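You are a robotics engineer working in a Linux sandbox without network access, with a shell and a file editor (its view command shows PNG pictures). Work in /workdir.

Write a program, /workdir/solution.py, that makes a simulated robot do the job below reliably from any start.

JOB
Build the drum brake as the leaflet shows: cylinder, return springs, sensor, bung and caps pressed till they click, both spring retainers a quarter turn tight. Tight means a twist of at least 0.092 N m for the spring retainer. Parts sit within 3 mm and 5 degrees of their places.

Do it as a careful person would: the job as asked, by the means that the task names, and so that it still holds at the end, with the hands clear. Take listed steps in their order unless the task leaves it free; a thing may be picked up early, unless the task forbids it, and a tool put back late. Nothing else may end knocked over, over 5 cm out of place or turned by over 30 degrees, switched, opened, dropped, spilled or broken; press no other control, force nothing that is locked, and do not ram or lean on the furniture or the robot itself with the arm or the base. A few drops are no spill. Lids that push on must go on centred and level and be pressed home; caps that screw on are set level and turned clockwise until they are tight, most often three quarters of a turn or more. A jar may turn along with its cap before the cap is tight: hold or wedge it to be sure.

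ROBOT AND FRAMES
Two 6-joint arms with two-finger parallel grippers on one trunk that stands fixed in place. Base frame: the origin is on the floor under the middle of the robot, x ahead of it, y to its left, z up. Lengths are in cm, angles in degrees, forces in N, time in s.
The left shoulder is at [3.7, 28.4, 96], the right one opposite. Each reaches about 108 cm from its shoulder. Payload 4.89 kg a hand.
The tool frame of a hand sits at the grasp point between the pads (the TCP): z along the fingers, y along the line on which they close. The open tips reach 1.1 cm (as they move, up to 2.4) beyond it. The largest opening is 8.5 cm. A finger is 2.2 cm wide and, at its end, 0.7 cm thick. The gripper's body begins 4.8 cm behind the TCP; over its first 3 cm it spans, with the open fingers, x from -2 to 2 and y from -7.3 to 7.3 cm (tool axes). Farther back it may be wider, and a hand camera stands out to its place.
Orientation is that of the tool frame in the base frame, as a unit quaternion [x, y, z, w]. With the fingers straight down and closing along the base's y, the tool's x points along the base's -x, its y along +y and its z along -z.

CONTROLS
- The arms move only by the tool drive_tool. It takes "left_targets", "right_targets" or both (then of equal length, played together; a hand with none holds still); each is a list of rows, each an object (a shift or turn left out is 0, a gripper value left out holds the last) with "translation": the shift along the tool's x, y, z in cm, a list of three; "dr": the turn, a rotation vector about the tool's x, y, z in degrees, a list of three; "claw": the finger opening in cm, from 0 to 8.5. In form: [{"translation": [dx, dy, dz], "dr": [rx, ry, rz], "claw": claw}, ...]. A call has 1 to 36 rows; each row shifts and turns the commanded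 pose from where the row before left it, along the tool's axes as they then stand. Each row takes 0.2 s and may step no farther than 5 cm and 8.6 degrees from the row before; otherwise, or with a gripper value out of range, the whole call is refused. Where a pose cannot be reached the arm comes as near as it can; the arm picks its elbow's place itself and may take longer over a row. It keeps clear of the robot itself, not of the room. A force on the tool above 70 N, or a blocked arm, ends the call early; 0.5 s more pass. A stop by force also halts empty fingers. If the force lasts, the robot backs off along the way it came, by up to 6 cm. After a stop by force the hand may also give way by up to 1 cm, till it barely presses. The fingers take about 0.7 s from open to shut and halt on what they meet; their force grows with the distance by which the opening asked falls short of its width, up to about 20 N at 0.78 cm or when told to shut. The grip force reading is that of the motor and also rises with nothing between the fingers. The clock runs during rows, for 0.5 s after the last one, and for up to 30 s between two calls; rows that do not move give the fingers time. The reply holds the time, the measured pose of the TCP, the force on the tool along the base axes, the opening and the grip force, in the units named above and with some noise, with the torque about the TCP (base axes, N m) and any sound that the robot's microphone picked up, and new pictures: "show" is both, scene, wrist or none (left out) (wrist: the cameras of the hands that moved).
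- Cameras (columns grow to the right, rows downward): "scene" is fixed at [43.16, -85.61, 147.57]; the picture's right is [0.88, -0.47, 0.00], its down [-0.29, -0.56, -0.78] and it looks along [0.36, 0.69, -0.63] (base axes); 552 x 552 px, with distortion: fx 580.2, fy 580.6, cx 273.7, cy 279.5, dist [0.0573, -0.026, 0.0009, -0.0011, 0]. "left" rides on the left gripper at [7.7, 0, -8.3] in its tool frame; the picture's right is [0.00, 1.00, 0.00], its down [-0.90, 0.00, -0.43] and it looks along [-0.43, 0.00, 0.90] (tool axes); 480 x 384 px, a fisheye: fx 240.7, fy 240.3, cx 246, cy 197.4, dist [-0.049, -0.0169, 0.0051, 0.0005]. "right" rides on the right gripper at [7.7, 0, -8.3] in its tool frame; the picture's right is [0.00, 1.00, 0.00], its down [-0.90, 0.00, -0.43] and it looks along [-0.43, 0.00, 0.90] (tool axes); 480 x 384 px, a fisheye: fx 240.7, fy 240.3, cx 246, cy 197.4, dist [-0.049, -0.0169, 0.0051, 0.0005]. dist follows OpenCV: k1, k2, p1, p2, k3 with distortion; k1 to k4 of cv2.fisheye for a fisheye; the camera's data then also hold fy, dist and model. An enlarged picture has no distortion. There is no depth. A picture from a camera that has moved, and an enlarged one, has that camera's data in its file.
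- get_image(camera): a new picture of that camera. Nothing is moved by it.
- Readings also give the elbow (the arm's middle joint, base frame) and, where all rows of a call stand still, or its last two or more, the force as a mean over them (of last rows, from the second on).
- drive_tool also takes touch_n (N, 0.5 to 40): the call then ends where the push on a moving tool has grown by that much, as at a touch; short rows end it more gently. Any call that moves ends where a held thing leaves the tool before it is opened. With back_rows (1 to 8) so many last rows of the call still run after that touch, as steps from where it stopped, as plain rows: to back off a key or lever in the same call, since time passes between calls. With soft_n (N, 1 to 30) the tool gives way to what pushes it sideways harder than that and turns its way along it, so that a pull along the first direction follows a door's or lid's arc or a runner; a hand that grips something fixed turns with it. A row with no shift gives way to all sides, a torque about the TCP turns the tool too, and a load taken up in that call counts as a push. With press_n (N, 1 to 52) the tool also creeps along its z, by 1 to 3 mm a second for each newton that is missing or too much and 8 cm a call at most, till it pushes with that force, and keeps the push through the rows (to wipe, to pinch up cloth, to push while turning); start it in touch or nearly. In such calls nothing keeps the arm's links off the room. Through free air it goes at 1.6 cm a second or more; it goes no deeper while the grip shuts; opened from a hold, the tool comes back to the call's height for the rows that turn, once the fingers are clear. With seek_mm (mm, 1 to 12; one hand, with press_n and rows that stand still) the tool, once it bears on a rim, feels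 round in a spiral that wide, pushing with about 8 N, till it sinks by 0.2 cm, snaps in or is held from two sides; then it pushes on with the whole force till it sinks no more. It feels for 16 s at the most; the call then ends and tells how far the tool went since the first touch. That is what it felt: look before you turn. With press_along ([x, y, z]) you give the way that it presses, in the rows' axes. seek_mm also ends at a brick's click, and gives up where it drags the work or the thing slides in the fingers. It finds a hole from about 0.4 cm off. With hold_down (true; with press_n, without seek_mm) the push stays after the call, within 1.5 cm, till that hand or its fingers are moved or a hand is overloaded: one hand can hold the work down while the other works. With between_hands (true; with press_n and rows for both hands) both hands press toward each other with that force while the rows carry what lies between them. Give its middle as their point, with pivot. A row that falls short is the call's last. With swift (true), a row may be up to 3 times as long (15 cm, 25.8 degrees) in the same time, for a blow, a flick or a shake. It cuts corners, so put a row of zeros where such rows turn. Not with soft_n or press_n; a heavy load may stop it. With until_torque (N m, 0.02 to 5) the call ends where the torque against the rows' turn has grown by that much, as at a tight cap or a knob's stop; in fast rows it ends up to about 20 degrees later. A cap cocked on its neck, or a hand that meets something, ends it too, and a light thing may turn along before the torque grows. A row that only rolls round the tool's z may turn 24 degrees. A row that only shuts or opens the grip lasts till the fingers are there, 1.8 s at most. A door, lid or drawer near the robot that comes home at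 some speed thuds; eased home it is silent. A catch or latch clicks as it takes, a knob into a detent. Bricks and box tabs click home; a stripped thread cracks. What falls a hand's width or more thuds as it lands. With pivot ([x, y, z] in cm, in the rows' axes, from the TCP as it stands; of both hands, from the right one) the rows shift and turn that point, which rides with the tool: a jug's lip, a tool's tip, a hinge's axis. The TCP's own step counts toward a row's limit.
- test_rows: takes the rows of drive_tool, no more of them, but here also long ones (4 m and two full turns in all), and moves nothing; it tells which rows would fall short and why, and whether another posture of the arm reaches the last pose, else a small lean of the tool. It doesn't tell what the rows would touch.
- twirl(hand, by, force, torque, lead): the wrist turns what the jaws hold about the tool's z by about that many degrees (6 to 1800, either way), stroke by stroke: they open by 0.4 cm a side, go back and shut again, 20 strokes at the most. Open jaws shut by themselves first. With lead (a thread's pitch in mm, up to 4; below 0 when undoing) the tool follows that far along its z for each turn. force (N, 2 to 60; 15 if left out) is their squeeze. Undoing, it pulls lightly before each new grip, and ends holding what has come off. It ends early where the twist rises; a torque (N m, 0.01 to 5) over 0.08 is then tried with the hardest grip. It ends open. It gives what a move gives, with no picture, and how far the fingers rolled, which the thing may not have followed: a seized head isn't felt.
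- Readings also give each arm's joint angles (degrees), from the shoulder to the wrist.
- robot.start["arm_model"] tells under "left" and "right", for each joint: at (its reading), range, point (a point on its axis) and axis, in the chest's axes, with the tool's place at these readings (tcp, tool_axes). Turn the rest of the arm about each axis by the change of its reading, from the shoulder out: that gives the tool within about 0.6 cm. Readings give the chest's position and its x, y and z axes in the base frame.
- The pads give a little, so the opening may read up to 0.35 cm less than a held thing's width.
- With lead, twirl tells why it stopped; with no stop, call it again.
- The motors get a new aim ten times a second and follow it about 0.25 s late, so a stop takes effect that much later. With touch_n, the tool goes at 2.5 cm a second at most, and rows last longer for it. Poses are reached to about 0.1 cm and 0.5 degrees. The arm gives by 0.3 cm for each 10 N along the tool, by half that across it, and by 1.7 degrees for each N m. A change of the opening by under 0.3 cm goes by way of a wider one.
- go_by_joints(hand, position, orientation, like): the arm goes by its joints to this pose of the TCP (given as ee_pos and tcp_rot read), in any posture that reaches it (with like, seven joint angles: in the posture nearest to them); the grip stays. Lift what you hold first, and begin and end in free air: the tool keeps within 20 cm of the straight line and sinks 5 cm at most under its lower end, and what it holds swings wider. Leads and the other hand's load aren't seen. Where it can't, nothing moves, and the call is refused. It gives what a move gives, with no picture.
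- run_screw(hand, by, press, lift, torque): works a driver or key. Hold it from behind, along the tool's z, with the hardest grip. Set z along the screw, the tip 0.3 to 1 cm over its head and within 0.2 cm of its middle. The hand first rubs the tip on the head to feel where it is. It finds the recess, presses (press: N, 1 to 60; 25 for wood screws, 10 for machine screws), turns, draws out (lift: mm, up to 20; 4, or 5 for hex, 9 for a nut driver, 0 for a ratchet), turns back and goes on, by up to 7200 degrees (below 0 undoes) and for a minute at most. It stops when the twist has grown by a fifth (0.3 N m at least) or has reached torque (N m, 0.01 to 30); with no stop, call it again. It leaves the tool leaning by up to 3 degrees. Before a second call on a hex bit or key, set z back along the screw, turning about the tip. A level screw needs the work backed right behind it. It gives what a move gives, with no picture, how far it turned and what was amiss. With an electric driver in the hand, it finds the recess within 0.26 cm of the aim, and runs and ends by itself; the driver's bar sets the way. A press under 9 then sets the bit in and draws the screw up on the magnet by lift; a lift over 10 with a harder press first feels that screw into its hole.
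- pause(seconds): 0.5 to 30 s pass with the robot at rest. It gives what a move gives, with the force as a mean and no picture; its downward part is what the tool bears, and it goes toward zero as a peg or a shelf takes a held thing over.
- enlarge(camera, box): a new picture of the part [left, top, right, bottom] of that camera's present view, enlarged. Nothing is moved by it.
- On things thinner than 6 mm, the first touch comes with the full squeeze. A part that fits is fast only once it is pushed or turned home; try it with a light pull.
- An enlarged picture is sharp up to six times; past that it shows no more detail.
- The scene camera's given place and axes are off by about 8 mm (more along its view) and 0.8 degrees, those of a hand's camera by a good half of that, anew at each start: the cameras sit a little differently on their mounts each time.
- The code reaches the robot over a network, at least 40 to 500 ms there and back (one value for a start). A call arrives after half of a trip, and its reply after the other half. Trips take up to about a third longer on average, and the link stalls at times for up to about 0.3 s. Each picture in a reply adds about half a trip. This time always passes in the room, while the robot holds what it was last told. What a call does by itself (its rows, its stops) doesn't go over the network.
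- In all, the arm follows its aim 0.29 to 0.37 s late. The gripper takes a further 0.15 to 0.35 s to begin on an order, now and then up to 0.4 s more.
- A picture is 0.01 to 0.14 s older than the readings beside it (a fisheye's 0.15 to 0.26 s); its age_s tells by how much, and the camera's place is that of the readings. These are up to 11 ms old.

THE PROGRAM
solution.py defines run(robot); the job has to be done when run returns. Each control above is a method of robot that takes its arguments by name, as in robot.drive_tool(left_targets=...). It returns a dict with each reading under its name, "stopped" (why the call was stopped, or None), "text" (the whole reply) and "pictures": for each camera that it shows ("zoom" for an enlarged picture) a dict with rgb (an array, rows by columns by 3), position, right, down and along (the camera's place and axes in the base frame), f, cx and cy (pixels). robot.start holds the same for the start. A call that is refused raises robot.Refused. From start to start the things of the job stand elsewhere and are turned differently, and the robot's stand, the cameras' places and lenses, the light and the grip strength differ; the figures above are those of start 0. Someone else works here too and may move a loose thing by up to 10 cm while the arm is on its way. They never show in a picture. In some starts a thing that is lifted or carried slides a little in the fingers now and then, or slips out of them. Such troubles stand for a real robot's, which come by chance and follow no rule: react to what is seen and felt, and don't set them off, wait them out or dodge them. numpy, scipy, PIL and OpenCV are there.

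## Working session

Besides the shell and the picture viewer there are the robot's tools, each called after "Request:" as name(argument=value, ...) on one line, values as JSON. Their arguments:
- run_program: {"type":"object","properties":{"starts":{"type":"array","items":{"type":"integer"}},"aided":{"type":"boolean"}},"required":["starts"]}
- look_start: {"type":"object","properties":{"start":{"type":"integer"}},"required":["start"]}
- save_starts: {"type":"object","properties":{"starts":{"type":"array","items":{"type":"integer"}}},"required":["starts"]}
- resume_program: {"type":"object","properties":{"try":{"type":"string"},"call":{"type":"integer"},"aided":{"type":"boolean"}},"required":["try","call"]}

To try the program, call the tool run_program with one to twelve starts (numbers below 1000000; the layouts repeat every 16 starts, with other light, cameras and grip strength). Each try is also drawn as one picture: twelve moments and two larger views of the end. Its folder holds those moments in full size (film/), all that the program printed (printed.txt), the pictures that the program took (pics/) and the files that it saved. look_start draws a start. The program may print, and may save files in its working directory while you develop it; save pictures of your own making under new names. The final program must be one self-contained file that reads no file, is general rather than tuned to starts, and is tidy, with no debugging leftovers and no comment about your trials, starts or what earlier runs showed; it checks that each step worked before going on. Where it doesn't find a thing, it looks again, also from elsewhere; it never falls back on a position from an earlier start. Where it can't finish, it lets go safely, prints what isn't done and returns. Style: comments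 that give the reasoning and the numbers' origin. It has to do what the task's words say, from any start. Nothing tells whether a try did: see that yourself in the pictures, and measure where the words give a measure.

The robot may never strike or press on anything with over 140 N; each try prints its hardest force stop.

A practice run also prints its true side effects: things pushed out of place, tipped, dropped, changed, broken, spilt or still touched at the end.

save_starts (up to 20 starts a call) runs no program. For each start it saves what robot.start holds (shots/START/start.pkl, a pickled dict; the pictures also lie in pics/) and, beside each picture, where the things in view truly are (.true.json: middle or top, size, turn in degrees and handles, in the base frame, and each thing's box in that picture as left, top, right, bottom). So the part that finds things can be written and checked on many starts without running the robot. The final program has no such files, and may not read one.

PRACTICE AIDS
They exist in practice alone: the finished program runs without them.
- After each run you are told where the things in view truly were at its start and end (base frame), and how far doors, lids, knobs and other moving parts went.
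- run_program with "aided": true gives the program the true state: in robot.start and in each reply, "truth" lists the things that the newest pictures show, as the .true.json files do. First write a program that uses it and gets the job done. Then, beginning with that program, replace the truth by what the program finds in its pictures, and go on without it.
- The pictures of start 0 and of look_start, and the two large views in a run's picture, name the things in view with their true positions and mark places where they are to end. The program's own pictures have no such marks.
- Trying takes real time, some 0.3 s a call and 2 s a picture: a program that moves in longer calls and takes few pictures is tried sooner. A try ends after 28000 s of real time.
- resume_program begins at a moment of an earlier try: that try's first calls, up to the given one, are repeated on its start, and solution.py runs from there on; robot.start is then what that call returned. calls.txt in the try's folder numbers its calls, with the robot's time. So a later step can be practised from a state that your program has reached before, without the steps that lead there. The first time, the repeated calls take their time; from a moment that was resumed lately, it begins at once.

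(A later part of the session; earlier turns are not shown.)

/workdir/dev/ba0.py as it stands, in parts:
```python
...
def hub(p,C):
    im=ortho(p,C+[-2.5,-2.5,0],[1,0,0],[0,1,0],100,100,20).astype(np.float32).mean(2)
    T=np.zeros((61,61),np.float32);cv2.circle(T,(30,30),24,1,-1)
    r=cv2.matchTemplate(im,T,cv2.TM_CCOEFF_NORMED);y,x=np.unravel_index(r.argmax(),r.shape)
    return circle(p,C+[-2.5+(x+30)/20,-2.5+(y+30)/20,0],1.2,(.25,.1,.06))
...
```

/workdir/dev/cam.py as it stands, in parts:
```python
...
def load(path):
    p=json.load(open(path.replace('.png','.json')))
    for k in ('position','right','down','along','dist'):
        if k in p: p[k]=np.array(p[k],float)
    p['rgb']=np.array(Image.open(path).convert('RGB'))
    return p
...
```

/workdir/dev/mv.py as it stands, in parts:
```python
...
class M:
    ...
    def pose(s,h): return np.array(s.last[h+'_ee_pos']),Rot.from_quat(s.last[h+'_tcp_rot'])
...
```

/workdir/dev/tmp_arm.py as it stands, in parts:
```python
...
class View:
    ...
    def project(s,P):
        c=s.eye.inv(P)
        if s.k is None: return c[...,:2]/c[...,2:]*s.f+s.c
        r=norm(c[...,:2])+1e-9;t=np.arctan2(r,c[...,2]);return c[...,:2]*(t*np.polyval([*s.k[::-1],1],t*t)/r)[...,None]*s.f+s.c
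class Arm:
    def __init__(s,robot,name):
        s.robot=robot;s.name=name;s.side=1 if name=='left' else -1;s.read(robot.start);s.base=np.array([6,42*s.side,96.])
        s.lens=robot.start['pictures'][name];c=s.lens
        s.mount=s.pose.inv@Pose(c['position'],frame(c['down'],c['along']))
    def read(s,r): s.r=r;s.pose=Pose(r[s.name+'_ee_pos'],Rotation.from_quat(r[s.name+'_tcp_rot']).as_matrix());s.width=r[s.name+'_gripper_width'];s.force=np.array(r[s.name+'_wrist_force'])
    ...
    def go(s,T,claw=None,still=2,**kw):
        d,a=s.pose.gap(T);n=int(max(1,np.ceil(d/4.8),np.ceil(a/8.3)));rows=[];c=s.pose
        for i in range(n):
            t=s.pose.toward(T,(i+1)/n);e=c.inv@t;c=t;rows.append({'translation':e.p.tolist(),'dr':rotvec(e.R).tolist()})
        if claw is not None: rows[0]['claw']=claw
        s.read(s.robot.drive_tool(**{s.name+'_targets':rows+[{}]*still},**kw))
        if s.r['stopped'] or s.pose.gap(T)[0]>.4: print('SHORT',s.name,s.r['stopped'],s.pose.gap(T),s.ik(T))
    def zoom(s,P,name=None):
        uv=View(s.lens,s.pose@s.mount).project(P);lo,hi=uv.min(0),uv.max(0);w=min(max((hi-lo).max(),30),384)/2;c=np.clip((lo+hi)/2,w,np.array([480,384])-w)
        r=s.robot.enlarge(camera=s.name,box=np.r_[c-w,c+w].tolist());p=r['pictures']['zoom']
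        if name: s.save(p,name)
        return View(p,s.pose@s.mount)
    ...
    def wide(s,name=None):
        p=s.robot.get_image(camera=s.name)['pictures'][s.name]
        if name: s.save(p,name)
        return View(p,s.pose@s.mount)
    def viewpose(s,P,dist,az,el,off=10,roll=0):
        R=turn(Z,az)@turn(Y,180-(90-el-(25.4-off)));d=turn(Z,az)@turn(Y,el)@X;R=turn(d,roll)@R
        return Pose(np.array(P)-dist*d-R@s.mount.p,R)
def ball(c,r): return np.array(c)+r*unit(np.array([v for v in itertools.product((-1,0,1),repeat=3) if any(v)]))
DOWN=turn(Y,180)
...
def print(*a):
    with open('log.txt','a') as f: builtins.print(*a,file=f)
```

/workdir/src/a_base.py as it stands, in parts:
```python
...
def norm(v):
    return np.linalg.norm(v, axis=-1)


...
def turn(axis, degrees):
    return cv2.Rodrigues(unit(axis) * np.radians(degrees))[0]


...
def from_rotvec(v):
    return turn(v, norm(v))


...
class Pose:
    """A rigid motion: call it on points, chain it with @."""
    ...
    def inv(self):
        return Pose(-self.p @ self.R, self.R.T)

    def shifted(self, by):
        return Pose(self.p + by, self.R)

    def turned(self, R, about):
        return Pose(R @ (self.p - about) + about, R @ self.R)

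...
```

Request:
run_program(starts=[4,5,6,7,8,9,10,11,12,13,14,15], aided=true)

```text
start 4: the program ran to its end; ended at 63 s after 86 calls; force stops 0; side effects: none; picture: runs/009_start4/film.png
truly, at the start (base frame, cm): brake piston middle [61.9, 24.2, 75.2], turned 158.0 degrees; brake piston middle [73.9, 38.0, 75.2], turned 158.0 degrees; silver brake shoe middle [64.4, -6.8, 75.9], turned -27.0 degrees; blue brake shoe middle [75.7, -27.3, 75.9], turned -94.0 degrees; adjuster strut middle [80.1, 15.6, 75.3], turned 121.0 degrees; yellow hold-down spring middle [61.9, -31.3, 75.1], turned 94.0 degrees; yellow hold-down spring middle [90.8, -35.6, 75.1], turned 133.0 degrees; handbrake lever middle [96.7, -63.4, 74.6], turned 103.0 degrees; adjuster pawl middle [66.2, -59.6, 74.3], turned 147.0 degrees; wheel cylinder middle [97.5, 23.7, 76.1], turned -17.0 degrees; red return spring middle [86.4, 33.7, 75.9], turned -102.0 degrees; green return spring middle [100.3, 14.3, 74.9], turned -88.0 degrees; spring retainer middle [78.6, -59.9, 74.4], turned -116.0 degrees; spring retainer middle [66.4, -36.2, 74.4], turned 0.0 degrees; white pivot cap middle [97.5, -29.3, 74.5], turned -169.0 degrees; white pivot cap middle [79.6, -51.3, 75.5], turned 124.0 degrees
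truly, at the end (base frame, cm): brake piston middle [61.9, 24.2, 75.2], turned 158.0 degrees; brake piston middle [73.9, 38.0, 75.2], turned 158.0 degrees; silver brake shoe middle [64.4, -6.8, 75.9], turned -27.0 degrees; blue brake shoe middle [75.7, -27.3, 75.9], turned -94.0 degrees; adjuster strut middle [80.1, 15.6, 75.3], turned 121.0 degrees; yellow hold-down spring middle [61.9, -31.3, 75.1], turned 94.0 degrees; yellow hold-down spring middle [90.8, -35.6, 75.1], turned 133.0 degrees; handbrake lever middle [96.7, -63.4, 74.6], turned 103.0 degrees; adjuster pawl middle [66.2, -59.6, 74.3], turned 147.0 degrees; wheel cylinder middle [97.5, 23.7, 76.1], turned -17.0 degrees; red return spring middle [86.4, 33.7, 75.9], turned -102.0 degrees; green return spring middle [100.3, 14.3, 74.9], turned -88.0 degrees; spring retainer middle [78.6, -59.9, 74.4], turned -116.0 degrees; spring retainer middle [66.4, -36.2, 74.4], turned 0.0 degrees; white pivot cap middle [97.5, -29.3, 74.5], turned -169.0 degrees; white pivot cap middle [79.6, -51.3, 75.5], turned 124.0 degrees

start 5: the program ran to its end; ended at 88 s after 86 calls; force stops 0; side effects: none; picture: runs/009_start5/film.png
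truly, at the start (base frame, cm): brake piston middle [60.8, 24.7, 75.2], turned -138.0 degrees; brake piston middle [79.4, 28.7, 76.2], turned 72.0 degrees; silver brake shoe middle [72.0, 2.3, 75.9], turned -43.0 degrees; blue brake shoe middle [80.5, -24.4, 75.9], turned 85.0 degrees; adjuster strut middle [96.7, 26.0, 75.3], turned -135.0 degrees; yellow hold-down spring middle [66.7, -18.4, 75.1], turned 128.0 degrees; yellow hold-down spring middle [97.6, -22.7, 75.1], turned -149.0 degrees; handbrake lever middle [78.3, -59.2, 74.6], turned 96.0 degrees; adjuster pawl middle [96.7, -46.4, 75.7], turned 44.0 degrees; wheel cylinder middle [88.4, 38.0, 77.1], turned -108.0 degrees; red return spring middle [83.1, 40.2, 75.8], turned 94.0 degrees; green return spring middle [92.8, 10.7, 74.9], turned -97.0 degrees; spring retainer middle [69.5, -39.9, 75.4], turned -27.0 degrees; spring retainer middle [62.0, -27.3, 74.4], turned -49.0 degrees; white pivot cap middle [64.2, -42.5, 75.5], turned -60.0 degrees; white pivot cap middle [82.7, -38.6, 75.5], turned 131.0 degrees
truly, at the end (base frame, cm): brake piston middle [60.8, 24.7, 75.2], turned -138.0 degrees; brake piston middle [79.4, 28.7, 76.2], turned 72.0 degrees; silver brake shoe middle [72.0, 2.3, 75.9], turned -43.0 degrees; blue brake shoe middle [80.5, -24.4, 75.9], turned 85.0 degrees; adjuster strut middle [96.7, 26.0, 75.3], turned -135.0 degrees; yellow hold-down spring middle [66.7, -18.4, 75.1], turned 128.0 degrees; yellow hold-down spring middle [97.6, -22.7, 75.1], turned -149.0 degrees; handbrake lever middle [78.3, -59.2, 74.6], turned 96.0 degrees; adjuster pawl middle [96.7, -46.4, 75.7], turned 44.0 degrees; wheel cylinder middle [88.4, 38.0, 77.1], turned -108.0 degrees; red return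 spring middle [83.1, 40.2, 75.8], turned 94.0 degrees; green return spring middle [92.8, 10.7, 74.9], turned -97.0 degrees; spring retainer middle [69.5, -39.9, 75.4], turned -27.0 degrees; spring retainer middle [62.0, -27.3, 74.4], turned -49.0 degrees; white pivot cap middle [64.2, -42.5, 75.5], turned -60.0 degrees; white pivot cap middle [82.7, -38.6, 75.5], turned 131.0 degrees

start 6: the program ran to its end; ended at 81 s after 86 calls; force stops 0; side effects: none; picture: runs/009_start6/film.png
truly, at the start (base frame, cm): brake piston middle [75.7, 30.1, 76.2], turned -93.0 degrees; brake piston middle [61.9, 29.5, 75.2], turned 2.0 degrees; silver brake shoe middle [70.1, 14.9, 75.9], turned 109.0 degrees; blue brake shoe middle [81.5, -18.0, 75.9], turned -81.0 degrees; adjuster strut middle [100.8, 35.6, 74.8], turned 76.0 degrees; yellow hold-down spring middle [105.3, -27.7, 75.1], turned 19.0 degrees; yellow hold-down spring middle [90.7, -40.3, 76.1], turned 36.0 degrees; handbrake lever middle [105.5, -36.0, 74.6], turned 179.0 degrees; adjuster pawl middle [85.3, -51.6, 74.3], turned -124.0 degrees; wheel cylinder middle [92.5, 41.8, 77.1], turned 48.0 degrees; red return spring middle [75.9, 46.9, 74.9], turned 3.0 degrees; green return spring middle [89.0, 23.2, 74.9], turned 157.0 degrees; spring retainer middle [60.9, -39.9, 74.4], turned -172.0 degrees; spring retainer middle [72.6, -38.3, 75.4], turned 117.0 degrees; white pivot cap middle [70.5, -50.5, 74.5], turned -115.0 degrees; white pivot cap middle [80.3, -36.7, 75.5], turned -93.0 degrees
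truly, at the end (base frame, cm): brake piston middle [75.7, 30.1, 76.2], turned -93.0 degrees; brake piston middle [61.9, 29.5, 75.2], turned 2.0 degrees; silver brake shoe middle [70.1, 14.9, 75.9], turned 109.0 degrees; blue brake shoe middle [81.5, -18.0, 75.9], turned -81.0 degrees; adjuster strut middle [100.8, 35.6, 74.8], turned 76.0 degrees; yellow hold-down spring middle [105.3, -27.7, 75.1], turned 19.0 degrees; yellow hold-down spring middle [90.7, -40.3, 76.1], turned 36.0 degrees; handbrake lever middle [105.5, -36.0, 74.6], turned 179.0 degrees; adjuster pawl middle [85.3, -51.6, 74.3], turned -124.0 degrees; wheel cylinder middle [92.5, 41.8, 77.1], turned 48.0 degrees; red return spring middle [75.9, 46.9, 74.9], turned 3.0 degrees; green return spring middle [89.0, 23.2, 74.9], turned 157.0 degrees; spring retainer middle [60.9, -39.9, 74.4], turned -172.0 degrees; spring retainer middle [72.6, -38.3, 75.4], turned 117.0 degrees; white pivot cap middle [70.5, -50.5, 74.5], turned -115.0 degrees; white pivot cap middle [80.3, -36.7, 75.5], turned -93.0 degrees

start 7: the program ran to its end; ended at 64 s after 86 calls; force stops 0; side effects: none; picture: runs/009_start7/film.png
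truly, at the start (base frame, cm): brake piston middle [68.8, 24.8, 75.2], turned 167.0 degrees; brake piston middle [64.1, 17.6, 75.2], turned 49.0 degrees; silver brake shoe middle [82.4, 13.4, 75.9], turned -104.0 degrees; blue brake shoe middle [72.5, -11.8, 75.9], turned -107.0 degrees; adjuster strut middle [81.8, 38.9, 75.8], turned -99.0 degrees; yellow hold-down spring middle [85.7, -30.5, 76.1], turned 143.0 degrees; yellow hold-down spring middle [90.8, -14.4, 75.1], turned 98.0 degrees; handbrake lever middle [111.5, -35.8, 74.6], turned -57.0 degrees; adjuster pawl middle [61.4, -30.8, 74.3], turned 88.0 degrees; wheel cylinder middle [92.7, 49.4, 75.2], turned -11.0 degrees; red return spring middle [71.2, 40.6, 75.5], turned 74.0 degrees; green return spring middle [87.4, 35.8, 75.9], turned 95.0 degrees; spring retainer middle [78.0, -30.1, 75.4], turned -74.0 degrees; spring retainer middle [65.0, -48.6, 74.4], turned -106.0 degrees; white pivot cap middle [94.1, -21.2, 74.5], turned 50.0 degrees; white pivot cap middle [80.5, -24.4, 74.5], turned -33.0 degrees
truly, at the end (base frame, cm): brake piston middle [68.8, 24.8, 75.2], turned 167.0 degrees; brake piston middle [64.1, 17.6, 75.2], turned 49.0 degrees; silver brake shoe middle [82.4, 13.4, 75.9], turned -104.0 degrees; blue brake shoe middle [72.5, -11.8, 75.9], turned -107.0 degrees; adjuster strut middle [81.8, 38.9, 75.8], turned -99.0 degrees; yellow hold-down spring middle [85.7, -30.5, 76.1], turned 143.0 degrees; yellow hold-down spring middle [90.8, -14.4, 75.1], turned 98.0 degrees; handbrake lever middle [111.5, -35.8, 74.6], turned -57.0 degrees; adjuster pawl middle [61.4, -30.8, 74.3], turned 88.0 degrees; wheel cylinder middle [92.7, 49.4, 75.2], turned -11.0 degrees; red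 return spring middle [71.2, 40.6, 75.5], turned 74.0 degrees; green return spring middle [87.4, 35.8, 75.9], turned 95.0 degrees; spring retainer middle [78.0, -30.1, 75.4], turned -74.0 degrees; spring retainer middle [65.0, -48.6, 74.4], turned -106.0 degrees; white pivot cap middle [94.1, -21.2, 74.5], turned 50.0 degrees; white pivot cap middle [80.5, -24.4, 74.5], turned -33.0 degrees

start 8: the program ran to its end; ended at 65 s after 86 calls; force stops 0; side effects: none; picture: runs/009_start8/film.png
truly, at the start (base frame, cm): brake piston middle [85.9, 35.6, 76.3], turned -83.0 degrees; brake piston middle [76.8, 17.7, 75.2], turned -58.0 degrees; silver brake shoe middle [93.4, 11.4, 75.9], turned 31.0 degrees; blue brake shoe middle [81.7, -27.1, 75.9], turned -88.0 degrees; adjuster strut middle [70.5, 43.9, 74.8], turned 166.0 degrees; yellow hold-down spring middle [67.9, -5.3, 75.1], turned 175.0 degrees; yellow hold-down spring middle [99.6, -45.1, 76.1], turned 44.0 degrees; handbrake lever middle [89.0, -60.7, 74.6], turned -57.0 degrees; adjuster pawl middle [66.7, -37.5, 74.7], turned -1.0 degrees; wheel cylinder middle [86.9, 42.8, 76.1], turned -170.0 degrees; red return spring middle [95.4, 31.0, 75.5], turned 173.0 degrees; green return spring middle [105.0, 35.8, 74.9], turned 90.0 degrees; spring retainer middle [96.1, -28.9, 74.4], turned -43.0 degrees; spring retainer middle [73.1, -56.7, 74.4], turned 153.0 degrees; white pivot cap middle [92.8, -44.1, 75.5], turned -61.0 degrees; white pivot cap middle [67.1, -51.3, 74.5], turned -137.0 degrees
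truly, at the end (base frame, cm): brake piston middle [85.9, 35.6, 76.3], turned -83.0 degrees; brake piston middle [76.8, 17.7, 75.2], turned -58.0 degrees; silver brake shoe middle [93.4, 11.4, 75.9], turned 31.0 degrees; blue brake shoe middle [81.7, -27.1, 75.9], turned -88.0 degrees; adjuster strut middle [70.5, 43.9, 74.8], turned 166.0 degrees; yellow hold-down spring middle [67.9, -5.3, 75.1], turned 175.0 degrees; yellow hold-down spring middle [99.6, -45.1, 76.1], turned 44.0 degrees; handbrake lever middle [89.0, -60.7, 74.6], turned -57.0 degrees; adjuster pawl middle [66.7, -37.5, 74.7], turned -1.0 degrees; wheel cylinder middle [86.9, 42.8, 76.1], turned -170.0 degrees; red return spring middle [95.4, 31.0, 75.5], turned 173.0 degrees; green return spring middle [105.0, 35.8, 74.9], turned 90.0 degrees; spring retainer middle [96.1, -28.9, 74.4], turned -43.0 degrees; spring retainer middle [73.1, -56.7, 74.4], turned 153.0 degrees; white pivot cap middle [92.8, -44.1, 75.5], turned -61.0 degrees; white pivot cap middle [67.1, -51.3, 74.5], turned -137.0 degrees

start 9: the program ran to its end; ended at 65 s after 86 calls; force stops 0; side effects: none; picture: runs/009_start9/film.png
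truly, at the start (base frame, cm): brake piston middle [87.5, 42.3, 75.2], turned 138.0 degrees; brake piston middle [100.1, 38.9, 75.3], turned 88.0 degrees; silver brake shoe middle [79.7, 14.3, 75.9], turned -84.0 degrees; blue brake shoe middle [86.8, -28.9, 75.9], turned -92.0 degrees; adjuster strut middle [82.9, 27.8, 75.8], turned 136.0 degrees; yellow hold-down spring middle [76.8, -46.8, 76.1], turned -138.0 degrees; yellow hold-down spring middle [72.4, -44.2, 76.1], turned -111.0 degrees; handbrake lever middle [86.9, -56.4, 74.6], turned 123.0 degrees; adjuster pawl middle [86.8, -42.9, 75.3], turned 170.0 degrees; wheel cylinder middle [62.2, 28.2, 76.1], turned -104.0 degrees; red return spring middle [66.4, 6.8, 74.9], turned 92.0 degrees; green return spring middle [100.2, 31.4, 74.9], turned 91.0 degrees; spring retainer middle [76.4, -56.0, 74.4], turned 41.0 degrees; spring retainer middle [63.4, -34.5, 75.0], turned -128.0 degrees; white pivot cap middle [93.4, -38.2, 75.5], turned 76.0 degrees; white pivot cap middle [62.3, -5.9, 74.5], turned -175.0 degrees
truly, at the end (base frame, cm): brake piston middle [87.5, 42.3, 75.2], turned 138.0 degrees; brake piston middle [100.1, 38.9, 75.3], turned 88.0 degrees; silver brake shoe middle [79.7, 14.3, 75.9], turned -84.0 degrees; blue brake shoe middle [86.8, -28.9, 75.9], turned -92.0 degrees; adjuster strut middle [82.9, 27.8, 75.8], turned 136.0 degrees; yellow hold-down spring middle [76.8, -46.8, 76.1], turned -138.0 degrees; yellow hold-down spring middle [72.4, -44.2, 76.1], turned -111.0 degrees; handbrake lever middle [86.9, -56.4, 74.6], turned 123.0 degrees; adjuster pawl middle [86.8, -42.9, 75.3], turned 170.0 degrees; wheel cylinder middle [62.2, 28.2, 76.1], turned -104.0 degrees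; red return spring middle [66.4, 6.8, 74.9], turned 92.0 degrees; green return spring middle [100.2, 31.4, 74.9], turned 91.0 degrees; spring retainer middle [76.4, -56.0, 74.4], turned 41.0 degrees; spring retainer middle [63.4, -34.5, 75.0], turned -128.0 degrees; white pivot cap middle [93.4, -38.2, 75.5], turned 76.0 degrees; white pivot cap middle [62.3, -5.9, 74.5], turned -175.0 degrees

start 10: the program ran to its end; ended at 62 s after 86 calls; force stops 0; side effects: none; picture: runs/009_start10/film.png
truly, at the start (base frame, cm): brake piston middle [66.1, 14.0, 75.2], turned 144.0 degrees; brake piston middle [75.7, 52.0, 75.2], turned -177.0 degrees; silver brake shoe middle [80.4, 23.7, 75.9], turned 96.0 degrees; blue brake shoe middle [74.1, -13.0, 75.9], turned -97.0 degrees; adjuster strut middle [95.1, 46.0, 75.5], turned 65.0 degrees; yellow hold-down spring middle [97.6, -3.7, 75.1], turned -150.0 degrees; yellow hold-down spring middle [59.4, -15.2, 75.1], turned -23.0 degrees; handbrake lever middle [87.4, -32.1, 75.6], turned 24.0 degrees; adjuster pawl middle [95.2, -19.2, 74.3], turned 9.0 degrees; wheel cylinder middle [85.5, 40.5, 77.1], turned -84.0 degrees; red return spring middle [102.5, 27.5, 74.5], turned 23.0 degrees; green return spring middle [64.8, 47.5, 75.1], turned -146.0 degrees; spring retainer middle [71.9, -44.1, 74.4], turned -27.0 degrees; spring retainer middle [75.5, -34.6, 75.4], turned -172.0 degrees; white pivot cap middle [97.0, -44.0, 74.5], turned 45.0 degrees; white pivot cap middle [69.1, -22.3, 74.5], turned -162.0 degrees
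truly, at the end (base frame, cm): brake piston middle [66.1, 14.0, 75.2], turned 144.0 degrees; brake piston middle [75.7, 52.0, 75.2], turned -177.0 degrees; silver brake shoe middle [80.4, 23.7, 75.9], turned 96.0 degrees; blue brake shoe middle [74.1, -13.0, 75.9], turned -97.0 degrees; adjuster strut middle [95.1, 46.0, 75.5], turned 65.0 degrees; yellow hold-down spring middle [97.6, -3.7, 75.1], turned -150.0 degrees; yellow hold-down spring middle [59.4, -15.2, 75.1], turned -23.0 degrees; handbrake lever middle [87.4, -32.1, 75.6], turned 24.0 degrees; adjuster pawl middle [95.2, -19.2, 74.3], turned 9.0 degrees; wheel cylinder middle [85.5, 40.5, 77.1], turned -84.0 degrees; red return spring middle [102.5, 27.5, 74.5], turned 23.0 degrees; green return spring middle [64.8, 47.5, 75.1], turned -146.0 degrees; spring retainer middle [71.9, -44.1, 74.4], turned -27.0 degrees; spring retainer middle [75.5, -34.6, 75.4], turned -172.0 degrees; white pivot cap middle [97.0, -44.0, 74.5], turned 45.0 degrees; white pivot cap middle [69.1, -22.3, 74.5], turned -162.0 degrees

start 11: the program ran to its end; ended at 64 s after 86 calls; force stops 0; side effects: none; picture: runs/009_start11/film.png
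truly, at the start (base frame, cm): brake piston middle [65.9, 5.5, 75.2], turned -33.0 degrees; brake piston middle [59.4, 21.1, 75.2], turned 74.0 degrees; silver brake shoe middle [81.5, 6.4, 75.9], turned -109.0 degrees; blue brake shoe middle [70.0, -25.7, 75.9], turned -88.0 degrees; adjuster strut middle [74.1, 29.1, 76.5], turned 88.0 degrees; yellow hold-down spring middle [73.8, -34.9, 75.1], turned -72.0 degrees; yellow hold-down spring middle [87.8, -45.8, 76.1], turned 4.0 degrees; handbrake lever middle [76.6, -63.3, 74.6], turned -56.0 degrees; adjuster pawl middle [91.0, -23.3, 74.3], turned 61.0 degrees; wheel cylinder middle [61.2, 31.6, 76.1], turned -103.0 degrees; red return spring middle [95.9, 32.5, 75.8], turned 12.0 degrees; green return spring middle [98.0, 20.5, 74.9], turned 77.0 degrees; spring retainer middle [90.4, -33.2, 74.4], turned -108.0 degrees; spring retainer middle [61.6, -49.4, 74.4], turned 68.0 degrees; white pivot cap middle [64.3, -44.4, 75.5], turned -4.0 degrees; white pivot cap middle [73.4, -43.9, 75.5], turned -89.0 degrees
truly, at the end (base frame, cm): brake piston middle [65.9, 5.5, 75.2], turned -33.0 degrees; brake piston middle [59.4, 21.1, 75.2], turned 74.0 degrees; silver brake shoe middle [81.5, 6.4, 75.9], turned -109.0 degrees; blue brake shoe middle [70.0, -25.7, 75.9], turned -88.0 degrees; adjuster strut middle [74.1, 29.1, 76.5], turned 88.0 degrees; yellow hold-down spring middle [73.8, -34.9, 75.1], turned -72.0 degrees; yellow hold-down spring middle [87.8, -45.8, 76.1], turned 4.0 degrees; handbrake lever middle [76.6, -63.3, 74.6], turned -56.0 degrees; adjuster pawl middle [91.0, -23.3, 74.3], turned 61.0 degrees; wheel cylinder middle [61.2, 31.6, 76.1], turned -103.0 degrees; red return spring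 middle [95.9, 32.5, 75.8], turned 12.0 degrees; green return spring middle [98.0, 20.5, 74.9], turned 77.0 degrees; spring retainer middle [90.4, -33.2, 74.4], turned -108.0 degrees; spring retainer middle [61.6, -49.4, 74.4], turned 68.0 degrees; white pivot cap middle [64.3, -44.4, 75.5], turned -4.0 degrees; white pivot cap middle [73.4, -43.9, 75.5], turned -89.0 degrees

start 12: the program ran to its end; ended at 79 s after 86 calls; force stops 0; side effects: none; picture: runs/009_start12/film.png
truly, at the start (base frame, cm): brake piston middle [67.1, 21.6, 75.2], turned 89.0 degrees; brake piston middle [77.8, 38.8, 76.2], turned -146.0 degrees; silver brake shoe middle [90.6, 12.8, 75.9], turned -104.0 degrees; blue brake shoe middle [71.8, -19.4, 75.9], turned 48.0 degrees; adjuster strut middle [83.1, 31.0, 76.1], turned 96.0 degrees; yellow hold-down spring middle [97.1, -22.2, 75.1], turned 101.0 degrees; yellow hold-down spring middle [66.2, -40.5, 75.1], turned 72.0 degrees; handbrake lever middle [77.8, -38.9, 75.6], turned -67.0 degrees; adjuster pawl middle [95.7, -46.4, 75.5], turned -154.0 degrees; wheel cylinder middle [66.2, 35.9, 76.1], turned -129.0 degrees; red return spring middle [105.8, 30.6, 74.9], turned 93.0 degrees; green return spring middle [94.5, 29.2, 75.9], turned -80.0 degrees; spring retainer middle [87.2, -42.9, 75.4], turned 19.0 degrees; spring retainer middle [100.5, -31.2, 74.4], turned 83.0 degrees; white pivot cap middle [68.4, -53.0, 74.5], turned -76.0 degrees; white pivot cap middle [87.1, -56.8, 74.5], turned -149.0 degrees
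truly, at the end (base frame, cm): brake piston middle [67.1, 21.6, 75.2], turned 89.0 degrees; brake piston middle [77.8, 38.8, 76.2], turned -146.0 degrees; silver brake shoe middle [90.6, 12.8, 75.9], turned -104.0 degrees; blue brake shoe middle [71.8, -19.4, 75.9], turned 48.0 degrees; adjuster strut middle [83.1, 31.0, 76.1], turned 96.0 degrees; yellow hold-down spring middle [97.1, -22.2, 75.1], turned 101.0 degrees; yellow hold-down spring middle [66.2, -40.5, 75.1], turned 72.0 degrees; handbrake lever middle [77.8, -38.9, 75.6], turned -67.0 degrees; adjuster pawl middle [95.7, -46.4, 75.5], turned -154.0 degrees; wheel cylinder middle [66.2, 35.9, 76.1], turned -129.0 degrees; red return spring middle [105.8, 30.6, 74.9], turned 93.0 degrees; green return spring middle [94.5, 29.2, 75.9], turned -80.0 degrees; spring retainer middle [87.2, -42.9, 75.4], turned 19.0 degrees; spring retainer middle [100.5, -31.2, 74.4], turned 83.0 degrees; white pivot cap middle [68.4, -53.0, 74.5], turned -76.0 degrees; white pivot cap middle [87.1, -56.8, 74.5], turned -149.0 degrees

start 13: the program ran to its end; ended at 67 s after 86 calls; force stops 1, the hardest at 70 N; side effects: none; picture: runs/009_start13/film.png
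truly, at the start (base frame, cm): brake piston middle [61.7, 25.1, 75.2], turned -82.0 degrees; brake piston middle [70.1, 39.8, 76.2], turned -82.0 degrees; silver brake shoe middle [84.5, 17.5, 75.9], turned -85.0 degrees; blue brake shoe middle [80.9, -23.0, 75.9], turned 76.0 degrees; adjuster strut middle [64.4, 44.8, 75.5], turned -90.0 degrees; yellow hold-down spring middle [71.3, -47.4, 74.7], turned -13.0 degrees; yellow hold-down spring middle [70.3, -38.0, 76.1], turned 33.0 degrees; handbrake lever middle [73.2, -53.3, 74.6], turned 64.0 degrees; adjuster pawl middle [62.3, -48.1, 74.3], turned -103.0 degrees; wheel cylinder middle [99.2, 41.9, 76.1], turned 130.0 degrees; red return spring middle [76.8, 43.0, 75.8], turned 96.0 degrees; green return spring middle [82.0, 33.1, 76.2], turned 166.0 degrees; spring retainer middle [87.7, -54.8, 74.4], turned -135.0 degrees; spring retainer middle [71.0, -10.8, 74.4], turned 89.0 degrees; white pivot cap middle [98.0, -47.8, 74.5], turned -55.0 degrees; white pivot cap middle [62.7, -23.5, 74.5], turned 78.0 degrees
truly, at the end (base frame, cm): brake piston middle [61.7, 25.1, 75.2], turned -82.0 degrees; brake piston middle [70.1, 39.8, 76.2], turned -82.0 degrees; silver brake shoe middle [84.5, 17.5, 75.9], turned -85.0 degrees; blue brake shoe middle [80.9, -23.0, 75.9], turned 76.0 degrees; adjuster strut middle [64.4, 44.8, 75.5], turned -90.0 degrees; yellow hold-down spring middle [71.3, -47.4, 74.7], turned -13.0 degrees; yellow hold-down spring middle [70.3, -38.0, 76.1], turned 33.0 degrees; handbrake lever middle [73.2, -53.3, 74.6], turned 64.0 degrees; adjuster pawl middle [62.3, -48.1, 74.3], turned -103.0 degrees; wheel cylinder middle [99.2, 41.9, 76.1], turned 130.0 degrees; red return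 spring middle [76.8, 43.0, 75.8], turned 96.0 degrees; green return spring middle [82.0, 33.1, 76.2], turned 166.0 degrees; spring retainer middle [87.7, -54.8, 74.4], turned -135.0 degrees; spring retainer middle [71.0, -10.8, 74.4], turned 89.0 degrees; white pivot cap middle [98.0, -47.8, 74.5], turned -55.0 degrees; white pivot cap middle [62.7, -23.5, 74.5], turned 78.0 degrees

start 14: the program ran to its end; ended at 63 s after 86 calls; force stops 0; side effects: none; picture: runs/009_start14/film.png
truly, at the start (base frame, cm): brake piston middle [88.7, 42.7, 75.2], turned -116.0 degrees; brake piston middle [71.5, 37.5, 76.2], turned 76.0 degrees; silver brake shoe middle [72.6, 6.9, 75.9], turned -83.0 degrees; blue brake shoe middle [88.8, -23.6, 75.9], turned -87.0 degrees; adjuster strut middle [80.4, 26.8, 76.7], turned 5.0 degrees; yellow hold-down spring middle [66.8, -6.8, 75.1], turned 159.0 degrees; yellow hold-down spring middle [62.7, -29.0, 75.1], turned -87.0 degrees; handbrake lever middle [108.0, -34.0, 74.6], turned 22.0 degrees; adjuster pawl middle [90.4, -40.8, 75.3], turned -112.0 degrees; wheel cylinder middle [70.1, 18.3, 76.1], turned 60.0 degrees; red return spring middle [64.4, 39.3, 75.1], turned -107.0 degrees; green return spring middle [78.5, 35.7, 75.5], turned 111.0 degrees; spring retainer middle [73.7, -19.5, 74.4], turned 155.0 degrees; spring retainer middle [66.3, -34.4, 75.0], turned -6.0 degrees; white pivot cap middle [100.8, -52.4, 74.5], turned 5.0 degrees; white pivot cap middle [78.8, -46.0, 75.5], turned 97.0 degrees
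truly, at the end (base frame, cm): brake piston middle [88.7, 42.7, 75.2], turned -116.0 degrees; brake piston middle [71.5, 37.5, 76.2], turned 76.0 degrees; silver brake shoe middle [72.6, 6.9, 75.9], turned -83.0 degrees; blue brake shoe middle [88.8, -23.6, 75.9], turned -87.0 degrees; adjuster strut middle [80.4, 26.8, 76.7], turned 5.0 degrees; yellow hold-down spring middle [66.8, -6.8, 75.1], turned 159.0 degrees; yellow hold-down spring middle [62.7, -29.0, 75.1], turned -87.0 degrees; handbrake lever middle [108.0, -34.0, 74.6], turned 22.0 degrees; adjuster pawl middle [90.4, -40.8, 75.3], turned -112.0 degrees; wheel cylinder middle [70.1, 18.3, 76.1], turned 60.0 degrees; red return spring middle [64.4, 39.3, 75.1], turned -107.0 degrees; green return spring middle [78.5, 35.7, 75.5], turned 111.0 degrees; spring retainer middle [73.7, -19.5, 74.4], turned 155.0 degrees; spring retainer middle [66.3, -34.4, 75.0], turned -6.0 degrees; white pivot cap middle [100.8, -52.4, 74.5], turned 5.0 degrees; white pivot cap middle [78.8, -46.0, 75.5], turned 97.0 degrees

start 15: the program ran to its end; ended at 66 s after 86 calls; force stops 0; side effects: none; picture: runs/009_start15/film.png
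truly, at the start (base frame, cm): brake piston middle [70.4, 33.8, 76.2], turned 175.0 degrees; brake piston middle [90.1, 42.6, 75.2], turned -139.0 degrees; silver brake shoe middle [80.5, 13.7, 75.9], turned -82.0 degrees; blue brake shoe middle [76.9, -24.0, 75.9], turned 93.0 degrees; adjuster strut middle [98.8, 26.6, 74.8], turned 101.0 degrees; yellow hold-down spring middle [98.0, -11.8, 75.1], turned -54.0 degrees; yellow hold-down spring middle [81.5, -39.1, 76.1], turned 24.0 degrees; handbrake lever middle [96.7, -37.8, 74.6], turned 18.0 degrees; adjuster pawl middle [75.4, -57.9, 74.3], turned 6.0 degrees; wheel cylinder middle [61.8, 31.6, 76.1], turned 117.0 degrees; red return spring middle [79.6, 35.1, 75.9], turned -40.0 degrees; green return spring middle [96.1, 7.7, 74.9], turned -107.0 degrees; spring retainer middle [90.5, -49.1, 75.4], turned -149.0 degrees; spring retainer middle [67.0, -15.3, 74.4], turned 73.0 degrees; white pivot cap middle [71.0, -44.9, 75.5], turned -154.0 degrees; white pivot cap middle [78.6, -52.2, 74.5], turned -69.0 degrees
truly, at the end (base frame, cm): brake piston middle [70.4, 33.8, 76.2], turned 175.0 degrees; brake piston middle [90.1, 42.6, 75.2], turned -139.0 degrees; silver brake shoe middle [80.5, 13.7, 75.9], turned -82.0 degrees; blue brake shoe middle [76.9, -24.0, 75.9], turned 93.0 degrees; adjuster strut middle [98.8, 26.6, 74.8], turned 101.0 degrees; yellow hold-down spring middle [98.0, -11.8, 75.1], turned -54.0 degrees; yellow hold-down spring middle [81.5, -39.1, 76.1], turned 24.0 degrees; handbrake lever middle [96.7, -37.8, 74.6], turned 18.0 degrees; adjuster pawl middle [75.4, -57.9, 74.3], turned 6.0 degrees; wheel cylinder middle [61.8, 31.6, 76.1], turned 117.0 degrees; red return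 spring middle [79.6, 35.1, 75.9], turned -40.0 degrees; green return spring middle [96.1, 7.7, 74.9], turned -107.0 degrees; spring retainer middle [90.5, -49.1, 75.4], turned -149.0 degrees; spring retainer middle [67.0, -15.3, 74.4], turned 73.0 degrees; white pivot cap middle [71.0, -44.9, 75.5], turned -154.0 degrees; white pivot cap middle [78.6, -52.2, 74.5], turned -69.0 degrees
```

```bash
cd /workdir/runs; for s in 4 5 6 7 8 9 10 11 12 13 14 15; do echo $s $(head -1 009_start$s/log.txt | cut -c7-10) $(tail -1 009_start$s/log.txt| cut -c7-10) $(grep plate 009_start$s/log.txt); done; grep -v None 009_start13/log.txt | grep -B2 SHORT | cut -c1-300; cd 009_start13; python3 ../../dev/sheet.py -s 330 -c 4 wide_left2.pkl wide_right2.pkl film/0[45]*.png
```

```text
4 6793 6877 plate [ 80.25 -11.75 77.15] plate [ 81. -10.5 77.15]
5 6843 6930 plate [80. -6.25 77.15] plate [80.25 -6. 77.15]
6 6812 6905 plate [81. -1.25 77.15] plate [80.75 -0.5 77.15]
7 6845 6925 plate [81. -1.25 77.15] plate [80.75 -1.25 77.15]
8 6791 6873 plate [85.5 -6.5 77.15] plate [85.75 -6.25 77.15]
9 6839 6918 plate [80.5 -6.25 77.15] plate [80.75 -5.75 77.15]
10 6790 6874 plate [80.75 3.25 77.15] plate [80.5 4. 77.15]
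11 6814 6900 plate [ 80.25 -10.75 77.15] plate [ 80.25 -11. 77.15]
12 6793 6879 plate [85.5 -6. 77.15] plate [85.75 -7. 77.15]
13 6815 6906 plate [81. -1. 77.15] plate [80.25 -1.25 77.15]
14 6844 6925 plate [80.5 -7. 77.15] plate [81.5 -5.25 77.15]
15 6817 6903 plate [81. -6.75 77.15] plate [80.75 -5.75 77.15]
(75.31280582849315, 39.15502414852061) [20.6, 61.0, 0.0, 45.8, 106.6, 90.3, -39.2]
(64.17171082386999, 57.105533444285655) [9.4, 37.9, 0.0, 76.5, 130.1, 64.5, -57.1]
SHORT left stopped in row 7 (left hand): the force on the tool passed its limit at 70 N (the readings are from after the stop); the commanded pose is now the measured one (1.000635208467545, 3.5541137051879215) (65.01296970076415, 29.7765738721378)
```

View /workdir/pics/s.png

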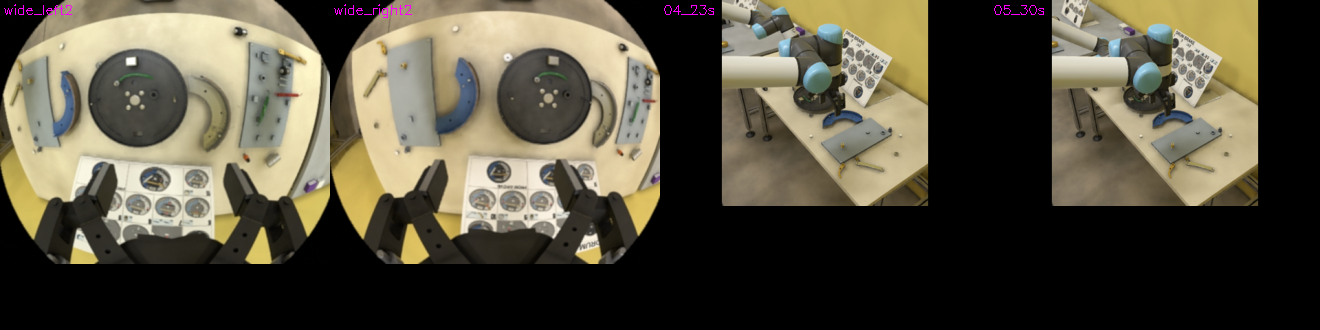

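```bash
cd /workdir; cat > solution.py <<'EOF'
exec(open('/workdir/dev/tmp_arm.py').read())
def run(robot):
    L,R=Arm(robot,'left'),Arm(robot,'right')
    R.go(Pose([75,-30,90],DOWN),still=0);print(R.pose.p)
    for i in range(5): R.read(robot.pause(seconds=.5));print(R.r['time_s'],R.pose.p)
    print(robot.enlarge(camera='right',box=[0,0,100,100]).keys())
    for ax in range(3):
        o=[]
        for i in range(24):
            R.read(robot.drive_tool(right_targets=[{'translation':(np.eye(3)[ax]*(.025 if i<12 else -.025)).tolist()}]));o.append(R.pose.p)
        print((np.array(o)-[75,-30,90]).T)
    o=[]
    for w in (6,5,4,3.5,3.3,3,2,1,0,2,4): R.read(robot.drive_tool(right_targets=[{'claw':w}]));o.append((w,R.width,R.r['right_gripper_force'],R.r['time_s']))
    print(o)
    C=np.array([66,-12,100.])
    L.go(L.viewpose(C+[0,0,2],32,-90,5,20).shifted([0,8,0]).turned(turn(Z,40),C))
    L.go(L.viewpose(C+[0,0,2],30,-50,0,20))
    for yaw in (-50,40,130):
        R.go(Pose(C,turn(Z,yaw)@DOWN))
        for w in ((8.5,6,4,2,0) if yaw==130 else (2,)):
            R.read(robot.drive_tool(right_targets=[{'claw':w},{},{}]));L.read(R.r)
            print(yaw,w,R.width,R.pose.p.tolist(),R.r['right_tcp_rot'])
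            L.zoom(ball(C+[0,0,3],8),f'g{yaw}_{w}')
            if w==2:L.zoom(ball(C+[0,0,6],13),f'G{yaw}_{w}');L.zoom(ball(C,3.5),f'f{yaw}_{w}');R.wide(f'own{yaw}')
EOF
cat > dev/cal0.py <<'EOF'
from ba0 import *
import json
def cal(files,C0):
    P=[pickle.load(open(f,'rb')) for f in files];obs=[]
    for p in P:
        C,r,e=hub(p,C0.copy());obs.append((project(p,C),r/np.linalg.norm(C-p['position']),e))
    M=Rot.from_matrix(np.array([[0,1,0],[-.903,0,-.429],[-.429,0,.903]]).T)
    mount=lambda x:([7.7,0,-8.35]+x[:3],M*Rot.from_rotvec(x[3:6],degrees=True))
    def res(x):
        o=[]
        for p,(uv,rr,e) in zip(P,obs):
            m,Q=mount(x[:6] if p['hand']=='left' else x[6:12]);T=Rot.from_quat(p['quat'])
            X=(T*Q).inv().apply(x[12:]-p['tcp']-T.apply(m))
            o+=[X[0]-X[2]*(uv[0]-p['cx'])/p['f'],X[1]-X[2]*(uv[1]-p['cy'])/p['f'],rr*np.linalg.norm(X)-1.2]
        return np.r_[o,x[:12]*.03]
    s=least_squares(res,np.r_[np.zeros(12),C0],loss='cauchy',f_scale=.05)
    print(s.x,np.sort(np.abs(res(s.x)))[[-20,-5,-1]])
    return {'left':mount(s.x[:6]),'right':mount(s.x[6:12]),'hub':s.x[12:]}
out={}
for s in range(16):
    d=glob.glob(f'../runs/00[89]_start{s}')[0]
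    t=[l for l in open(d+('/log.txt' if s>3 else '/printed.txt')) if l.startswith('plate')][0];C=np.array(t[t.index('[')+1:t.index(']')].split(),float)
    out[s]=cal(glob.glob(d+'/cal*.pkl')+(glob.glob('../runs/007_start0/cal*.pkl') if s==0 else []),C)
pickle.dump(out,open('cal.pkl','wb'))
EOF
cd dev; python3 cal0.py
```

```text
[ 0.05   0.107 -0.089  0.014 -0.482 -0.104  0.087  0.032  0.737  0.085 -0.224  0.039 80.495 -1.001 77.145] [0.021 0.034 0.05 ]
[  0.165  -0.263   0.497  -0.254   0.124   0.894  -0.552   0.237   0.747   0.878  -0.19    0.668  79.936 -11.324  76.941] [0.033 0.139 0.792]
[-0.409 -0.327  0.07   0.172  0.27   0.346 -0.174 -0.333  0.831 -0.582 -0.316  0.171 80.5   -6.002 77.143] [0.009 0.012 0.025]
[ 0.441 -0.186  0.578 -0.014  0.291  0.194 -0.291  0.143  0.087  0.051  1.113 -1.319 80.504  4.005 77.148] [0.015 0.198 0.667]
[ -0.308   0.002   0.339  -0.365   0.313  -0.16   -0.127  -0.097   0.675  -0.196  -0.372  -0.505  80.503 -10.992  77.164] [0.009 0.02  0.03 ]
[-0.298 -0.091 -0.17  -0.293  0.134 -0.189 -0.228 -0.059 -0.424  0.125  0.008  0.459 80.508 -5.997 77.112] [0.007 0.015 0.027]
[-0.024 -0.071 -0.103  0.321 -0.155  0.225 -0.049  0.227  0.534 -0.183 -0.296 -0.264 80.498 -1.004 77.139] [0.007 0.014 0.018]
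[ 0.628  0.17  -0.868 -0.244  0.039  0.188  0.274  0.446 -0.241 -0.03  -0.064  0.115 80.489 -0.993 77.156] [0.007 0.021 0.036]
[ 0.182  0.381 -0.354 -0.076  0.026 -0.176  0.302 -0.1   -0.263 -0.091  0.334  0.177 85.501 -6.006 77.156] [0.008 0.02  0.041]
[ 0.066  0.013 -0.151 -0.214 -0.105 -0.001 -0.168 -0.019  0.538 -0.101  0.168  0.194 80.497 -6.001 77.103] [0.008 0.028 0.046]
[ 0.015  0.476  0.102 -0.277  0.035  0.428  0.348 -0.439 -0.558 -0.342  0.372 -0.037 80.506  4.008 77.124] [0.008 0.014 0.018]
[  0.132   0.299  -0.292  -0.218  -0.464  -0.415  -0.311   0.062   0.015  -0.117  -0.093  -0.023  80.489 -10.996  77.139] [0.007 0.012 0.02 ]
[-0.11  -0.008 -0.062 -0.112 -0.247  0.217  0.711  0.713 -0.231 -0.683  0.256 -0.004 85.496 -5.997 77.155] [0.007 0.014 0.044]
[ 0.047 -0.128 -0.329  0.413  0.054  0.113 -0.051 -0.103 -0.498 -0.213 -0.005  0.151 80.502 -1.006 77.124] [0.009 0.015 0.028]
[ 0.085  0.304  0.128 -0.355  0.17   0.233 -0.104 -0.28   1.547 -0.252 -0.191  0.368 80.489 -5.998 77.144] [0.008 0.046 1.916]
[ 0.013  0.056 -0.096  0.22  -0.057  0.308  0.124  0.1   -0.082  0.069 -0.283  0.226 80.501 -5.993 77.152] [0.007 0.018 0.019]
```

Request:
run_program(starts=[0], aided=true)

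```text
start 0: the program ran to its end; ended at 135 s after 118 calls; force stops 0; side effects: none; picture: runs/010_start0/film.png
truly, at the start (base frame, cm): brake piston middle [77.3, 47.5, 75.2], turned 116.0 degrees; brake piston middle [61.2, 45.0, 75.2], turned -76.0 degrees; silver brake shoe middle [83.1, 12.5, 75.9], turned -99.0 degrees; blue brake shoe middle [73.5, -14.8, 75.9], turned -130.0 degrees; adjuster strut middle [79.5, 36.5, 76.7], turned -90.0 degrees; yellow hold-down spring middle [85.7, -58.2, 75.1], turned 80.0 degrees; yellow hold-down spring middle [93.4, -19.8, 75.1], turned -131.0 degrees; handbrake lever middle [103.8, -40.3, 74.6], turned 40.0 degrees; adjuster pawl middle [89.6, -36.8, 75.3], turned 86.0 degrees; wheel cylinder middle [101.3, 30.0, 76.1], turned -99.0 degrees; red return spring middle [83.6, 36.2, 75.5], turned -96.0 degrees; green return spring middle [95.4, 43.6, 75.2], turned -157.0 degrees; spring retainer middle [73.6, -50.9, 74.4], turned 51.0 degrees; spring retainer middle [77.7, -28.1, 74.4], turned 73.0 degrees; white pivot cap middle [87.8, -51.7, 74.5], turned -141.0 degrees; white pivot cap middle [92.4, -50.2, 74.5], turned 119.0 degrees
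truly, at the end (base frame, cm): brake piston middle [77.3, 47.5, 75.2], turned 116.0 degrees; brake piston middle [61.2, 45.0, 75.2], turned -76.0 degrees; silver brake shoe middle [83.1, 12.5, 75.9], turned -99.0 degrees; blue brake shoe middle [73.5, -14.8, 75.9], turned -130.0 degrees; adjuster strut middle [79.5, 36.5, 76.7], turned -90.0 degrees; yellow hold-down spring middle [85.7, -58.2, 75.1], turned 80.0 degrees; yellow hold-down spring middle [93.4, -19.8, 75.1], turned -131.0 degrees; handbrake lever middle [103.8, -40.3, 74.6], turned 40.0 degrees; adjuster pawl middle [89.6, -36.8, 75.3], turned 86.0 degrees; wheel cylinder middle [101.3, 30.0, 76.1], turned -99.0 degrees; red return spring middle [83.6, 36.2, 75.5], turned -96.0 degrees; green return spring middle [95.4, 43.6, 75.2], turned -157.0 degrees; spring retainer middle [73.6, -50.9, 74.4], turned 51.0 degrees; spring retainer middle [77.7, -28.1, 74.4], turned 73.0 degrees; white pivot cap middle [87.8, -51.7, 74.5], turned -141.0 degrees; white pivot cap middle [92.4, -50.2, 74.5], turned 119.0 degrees
```

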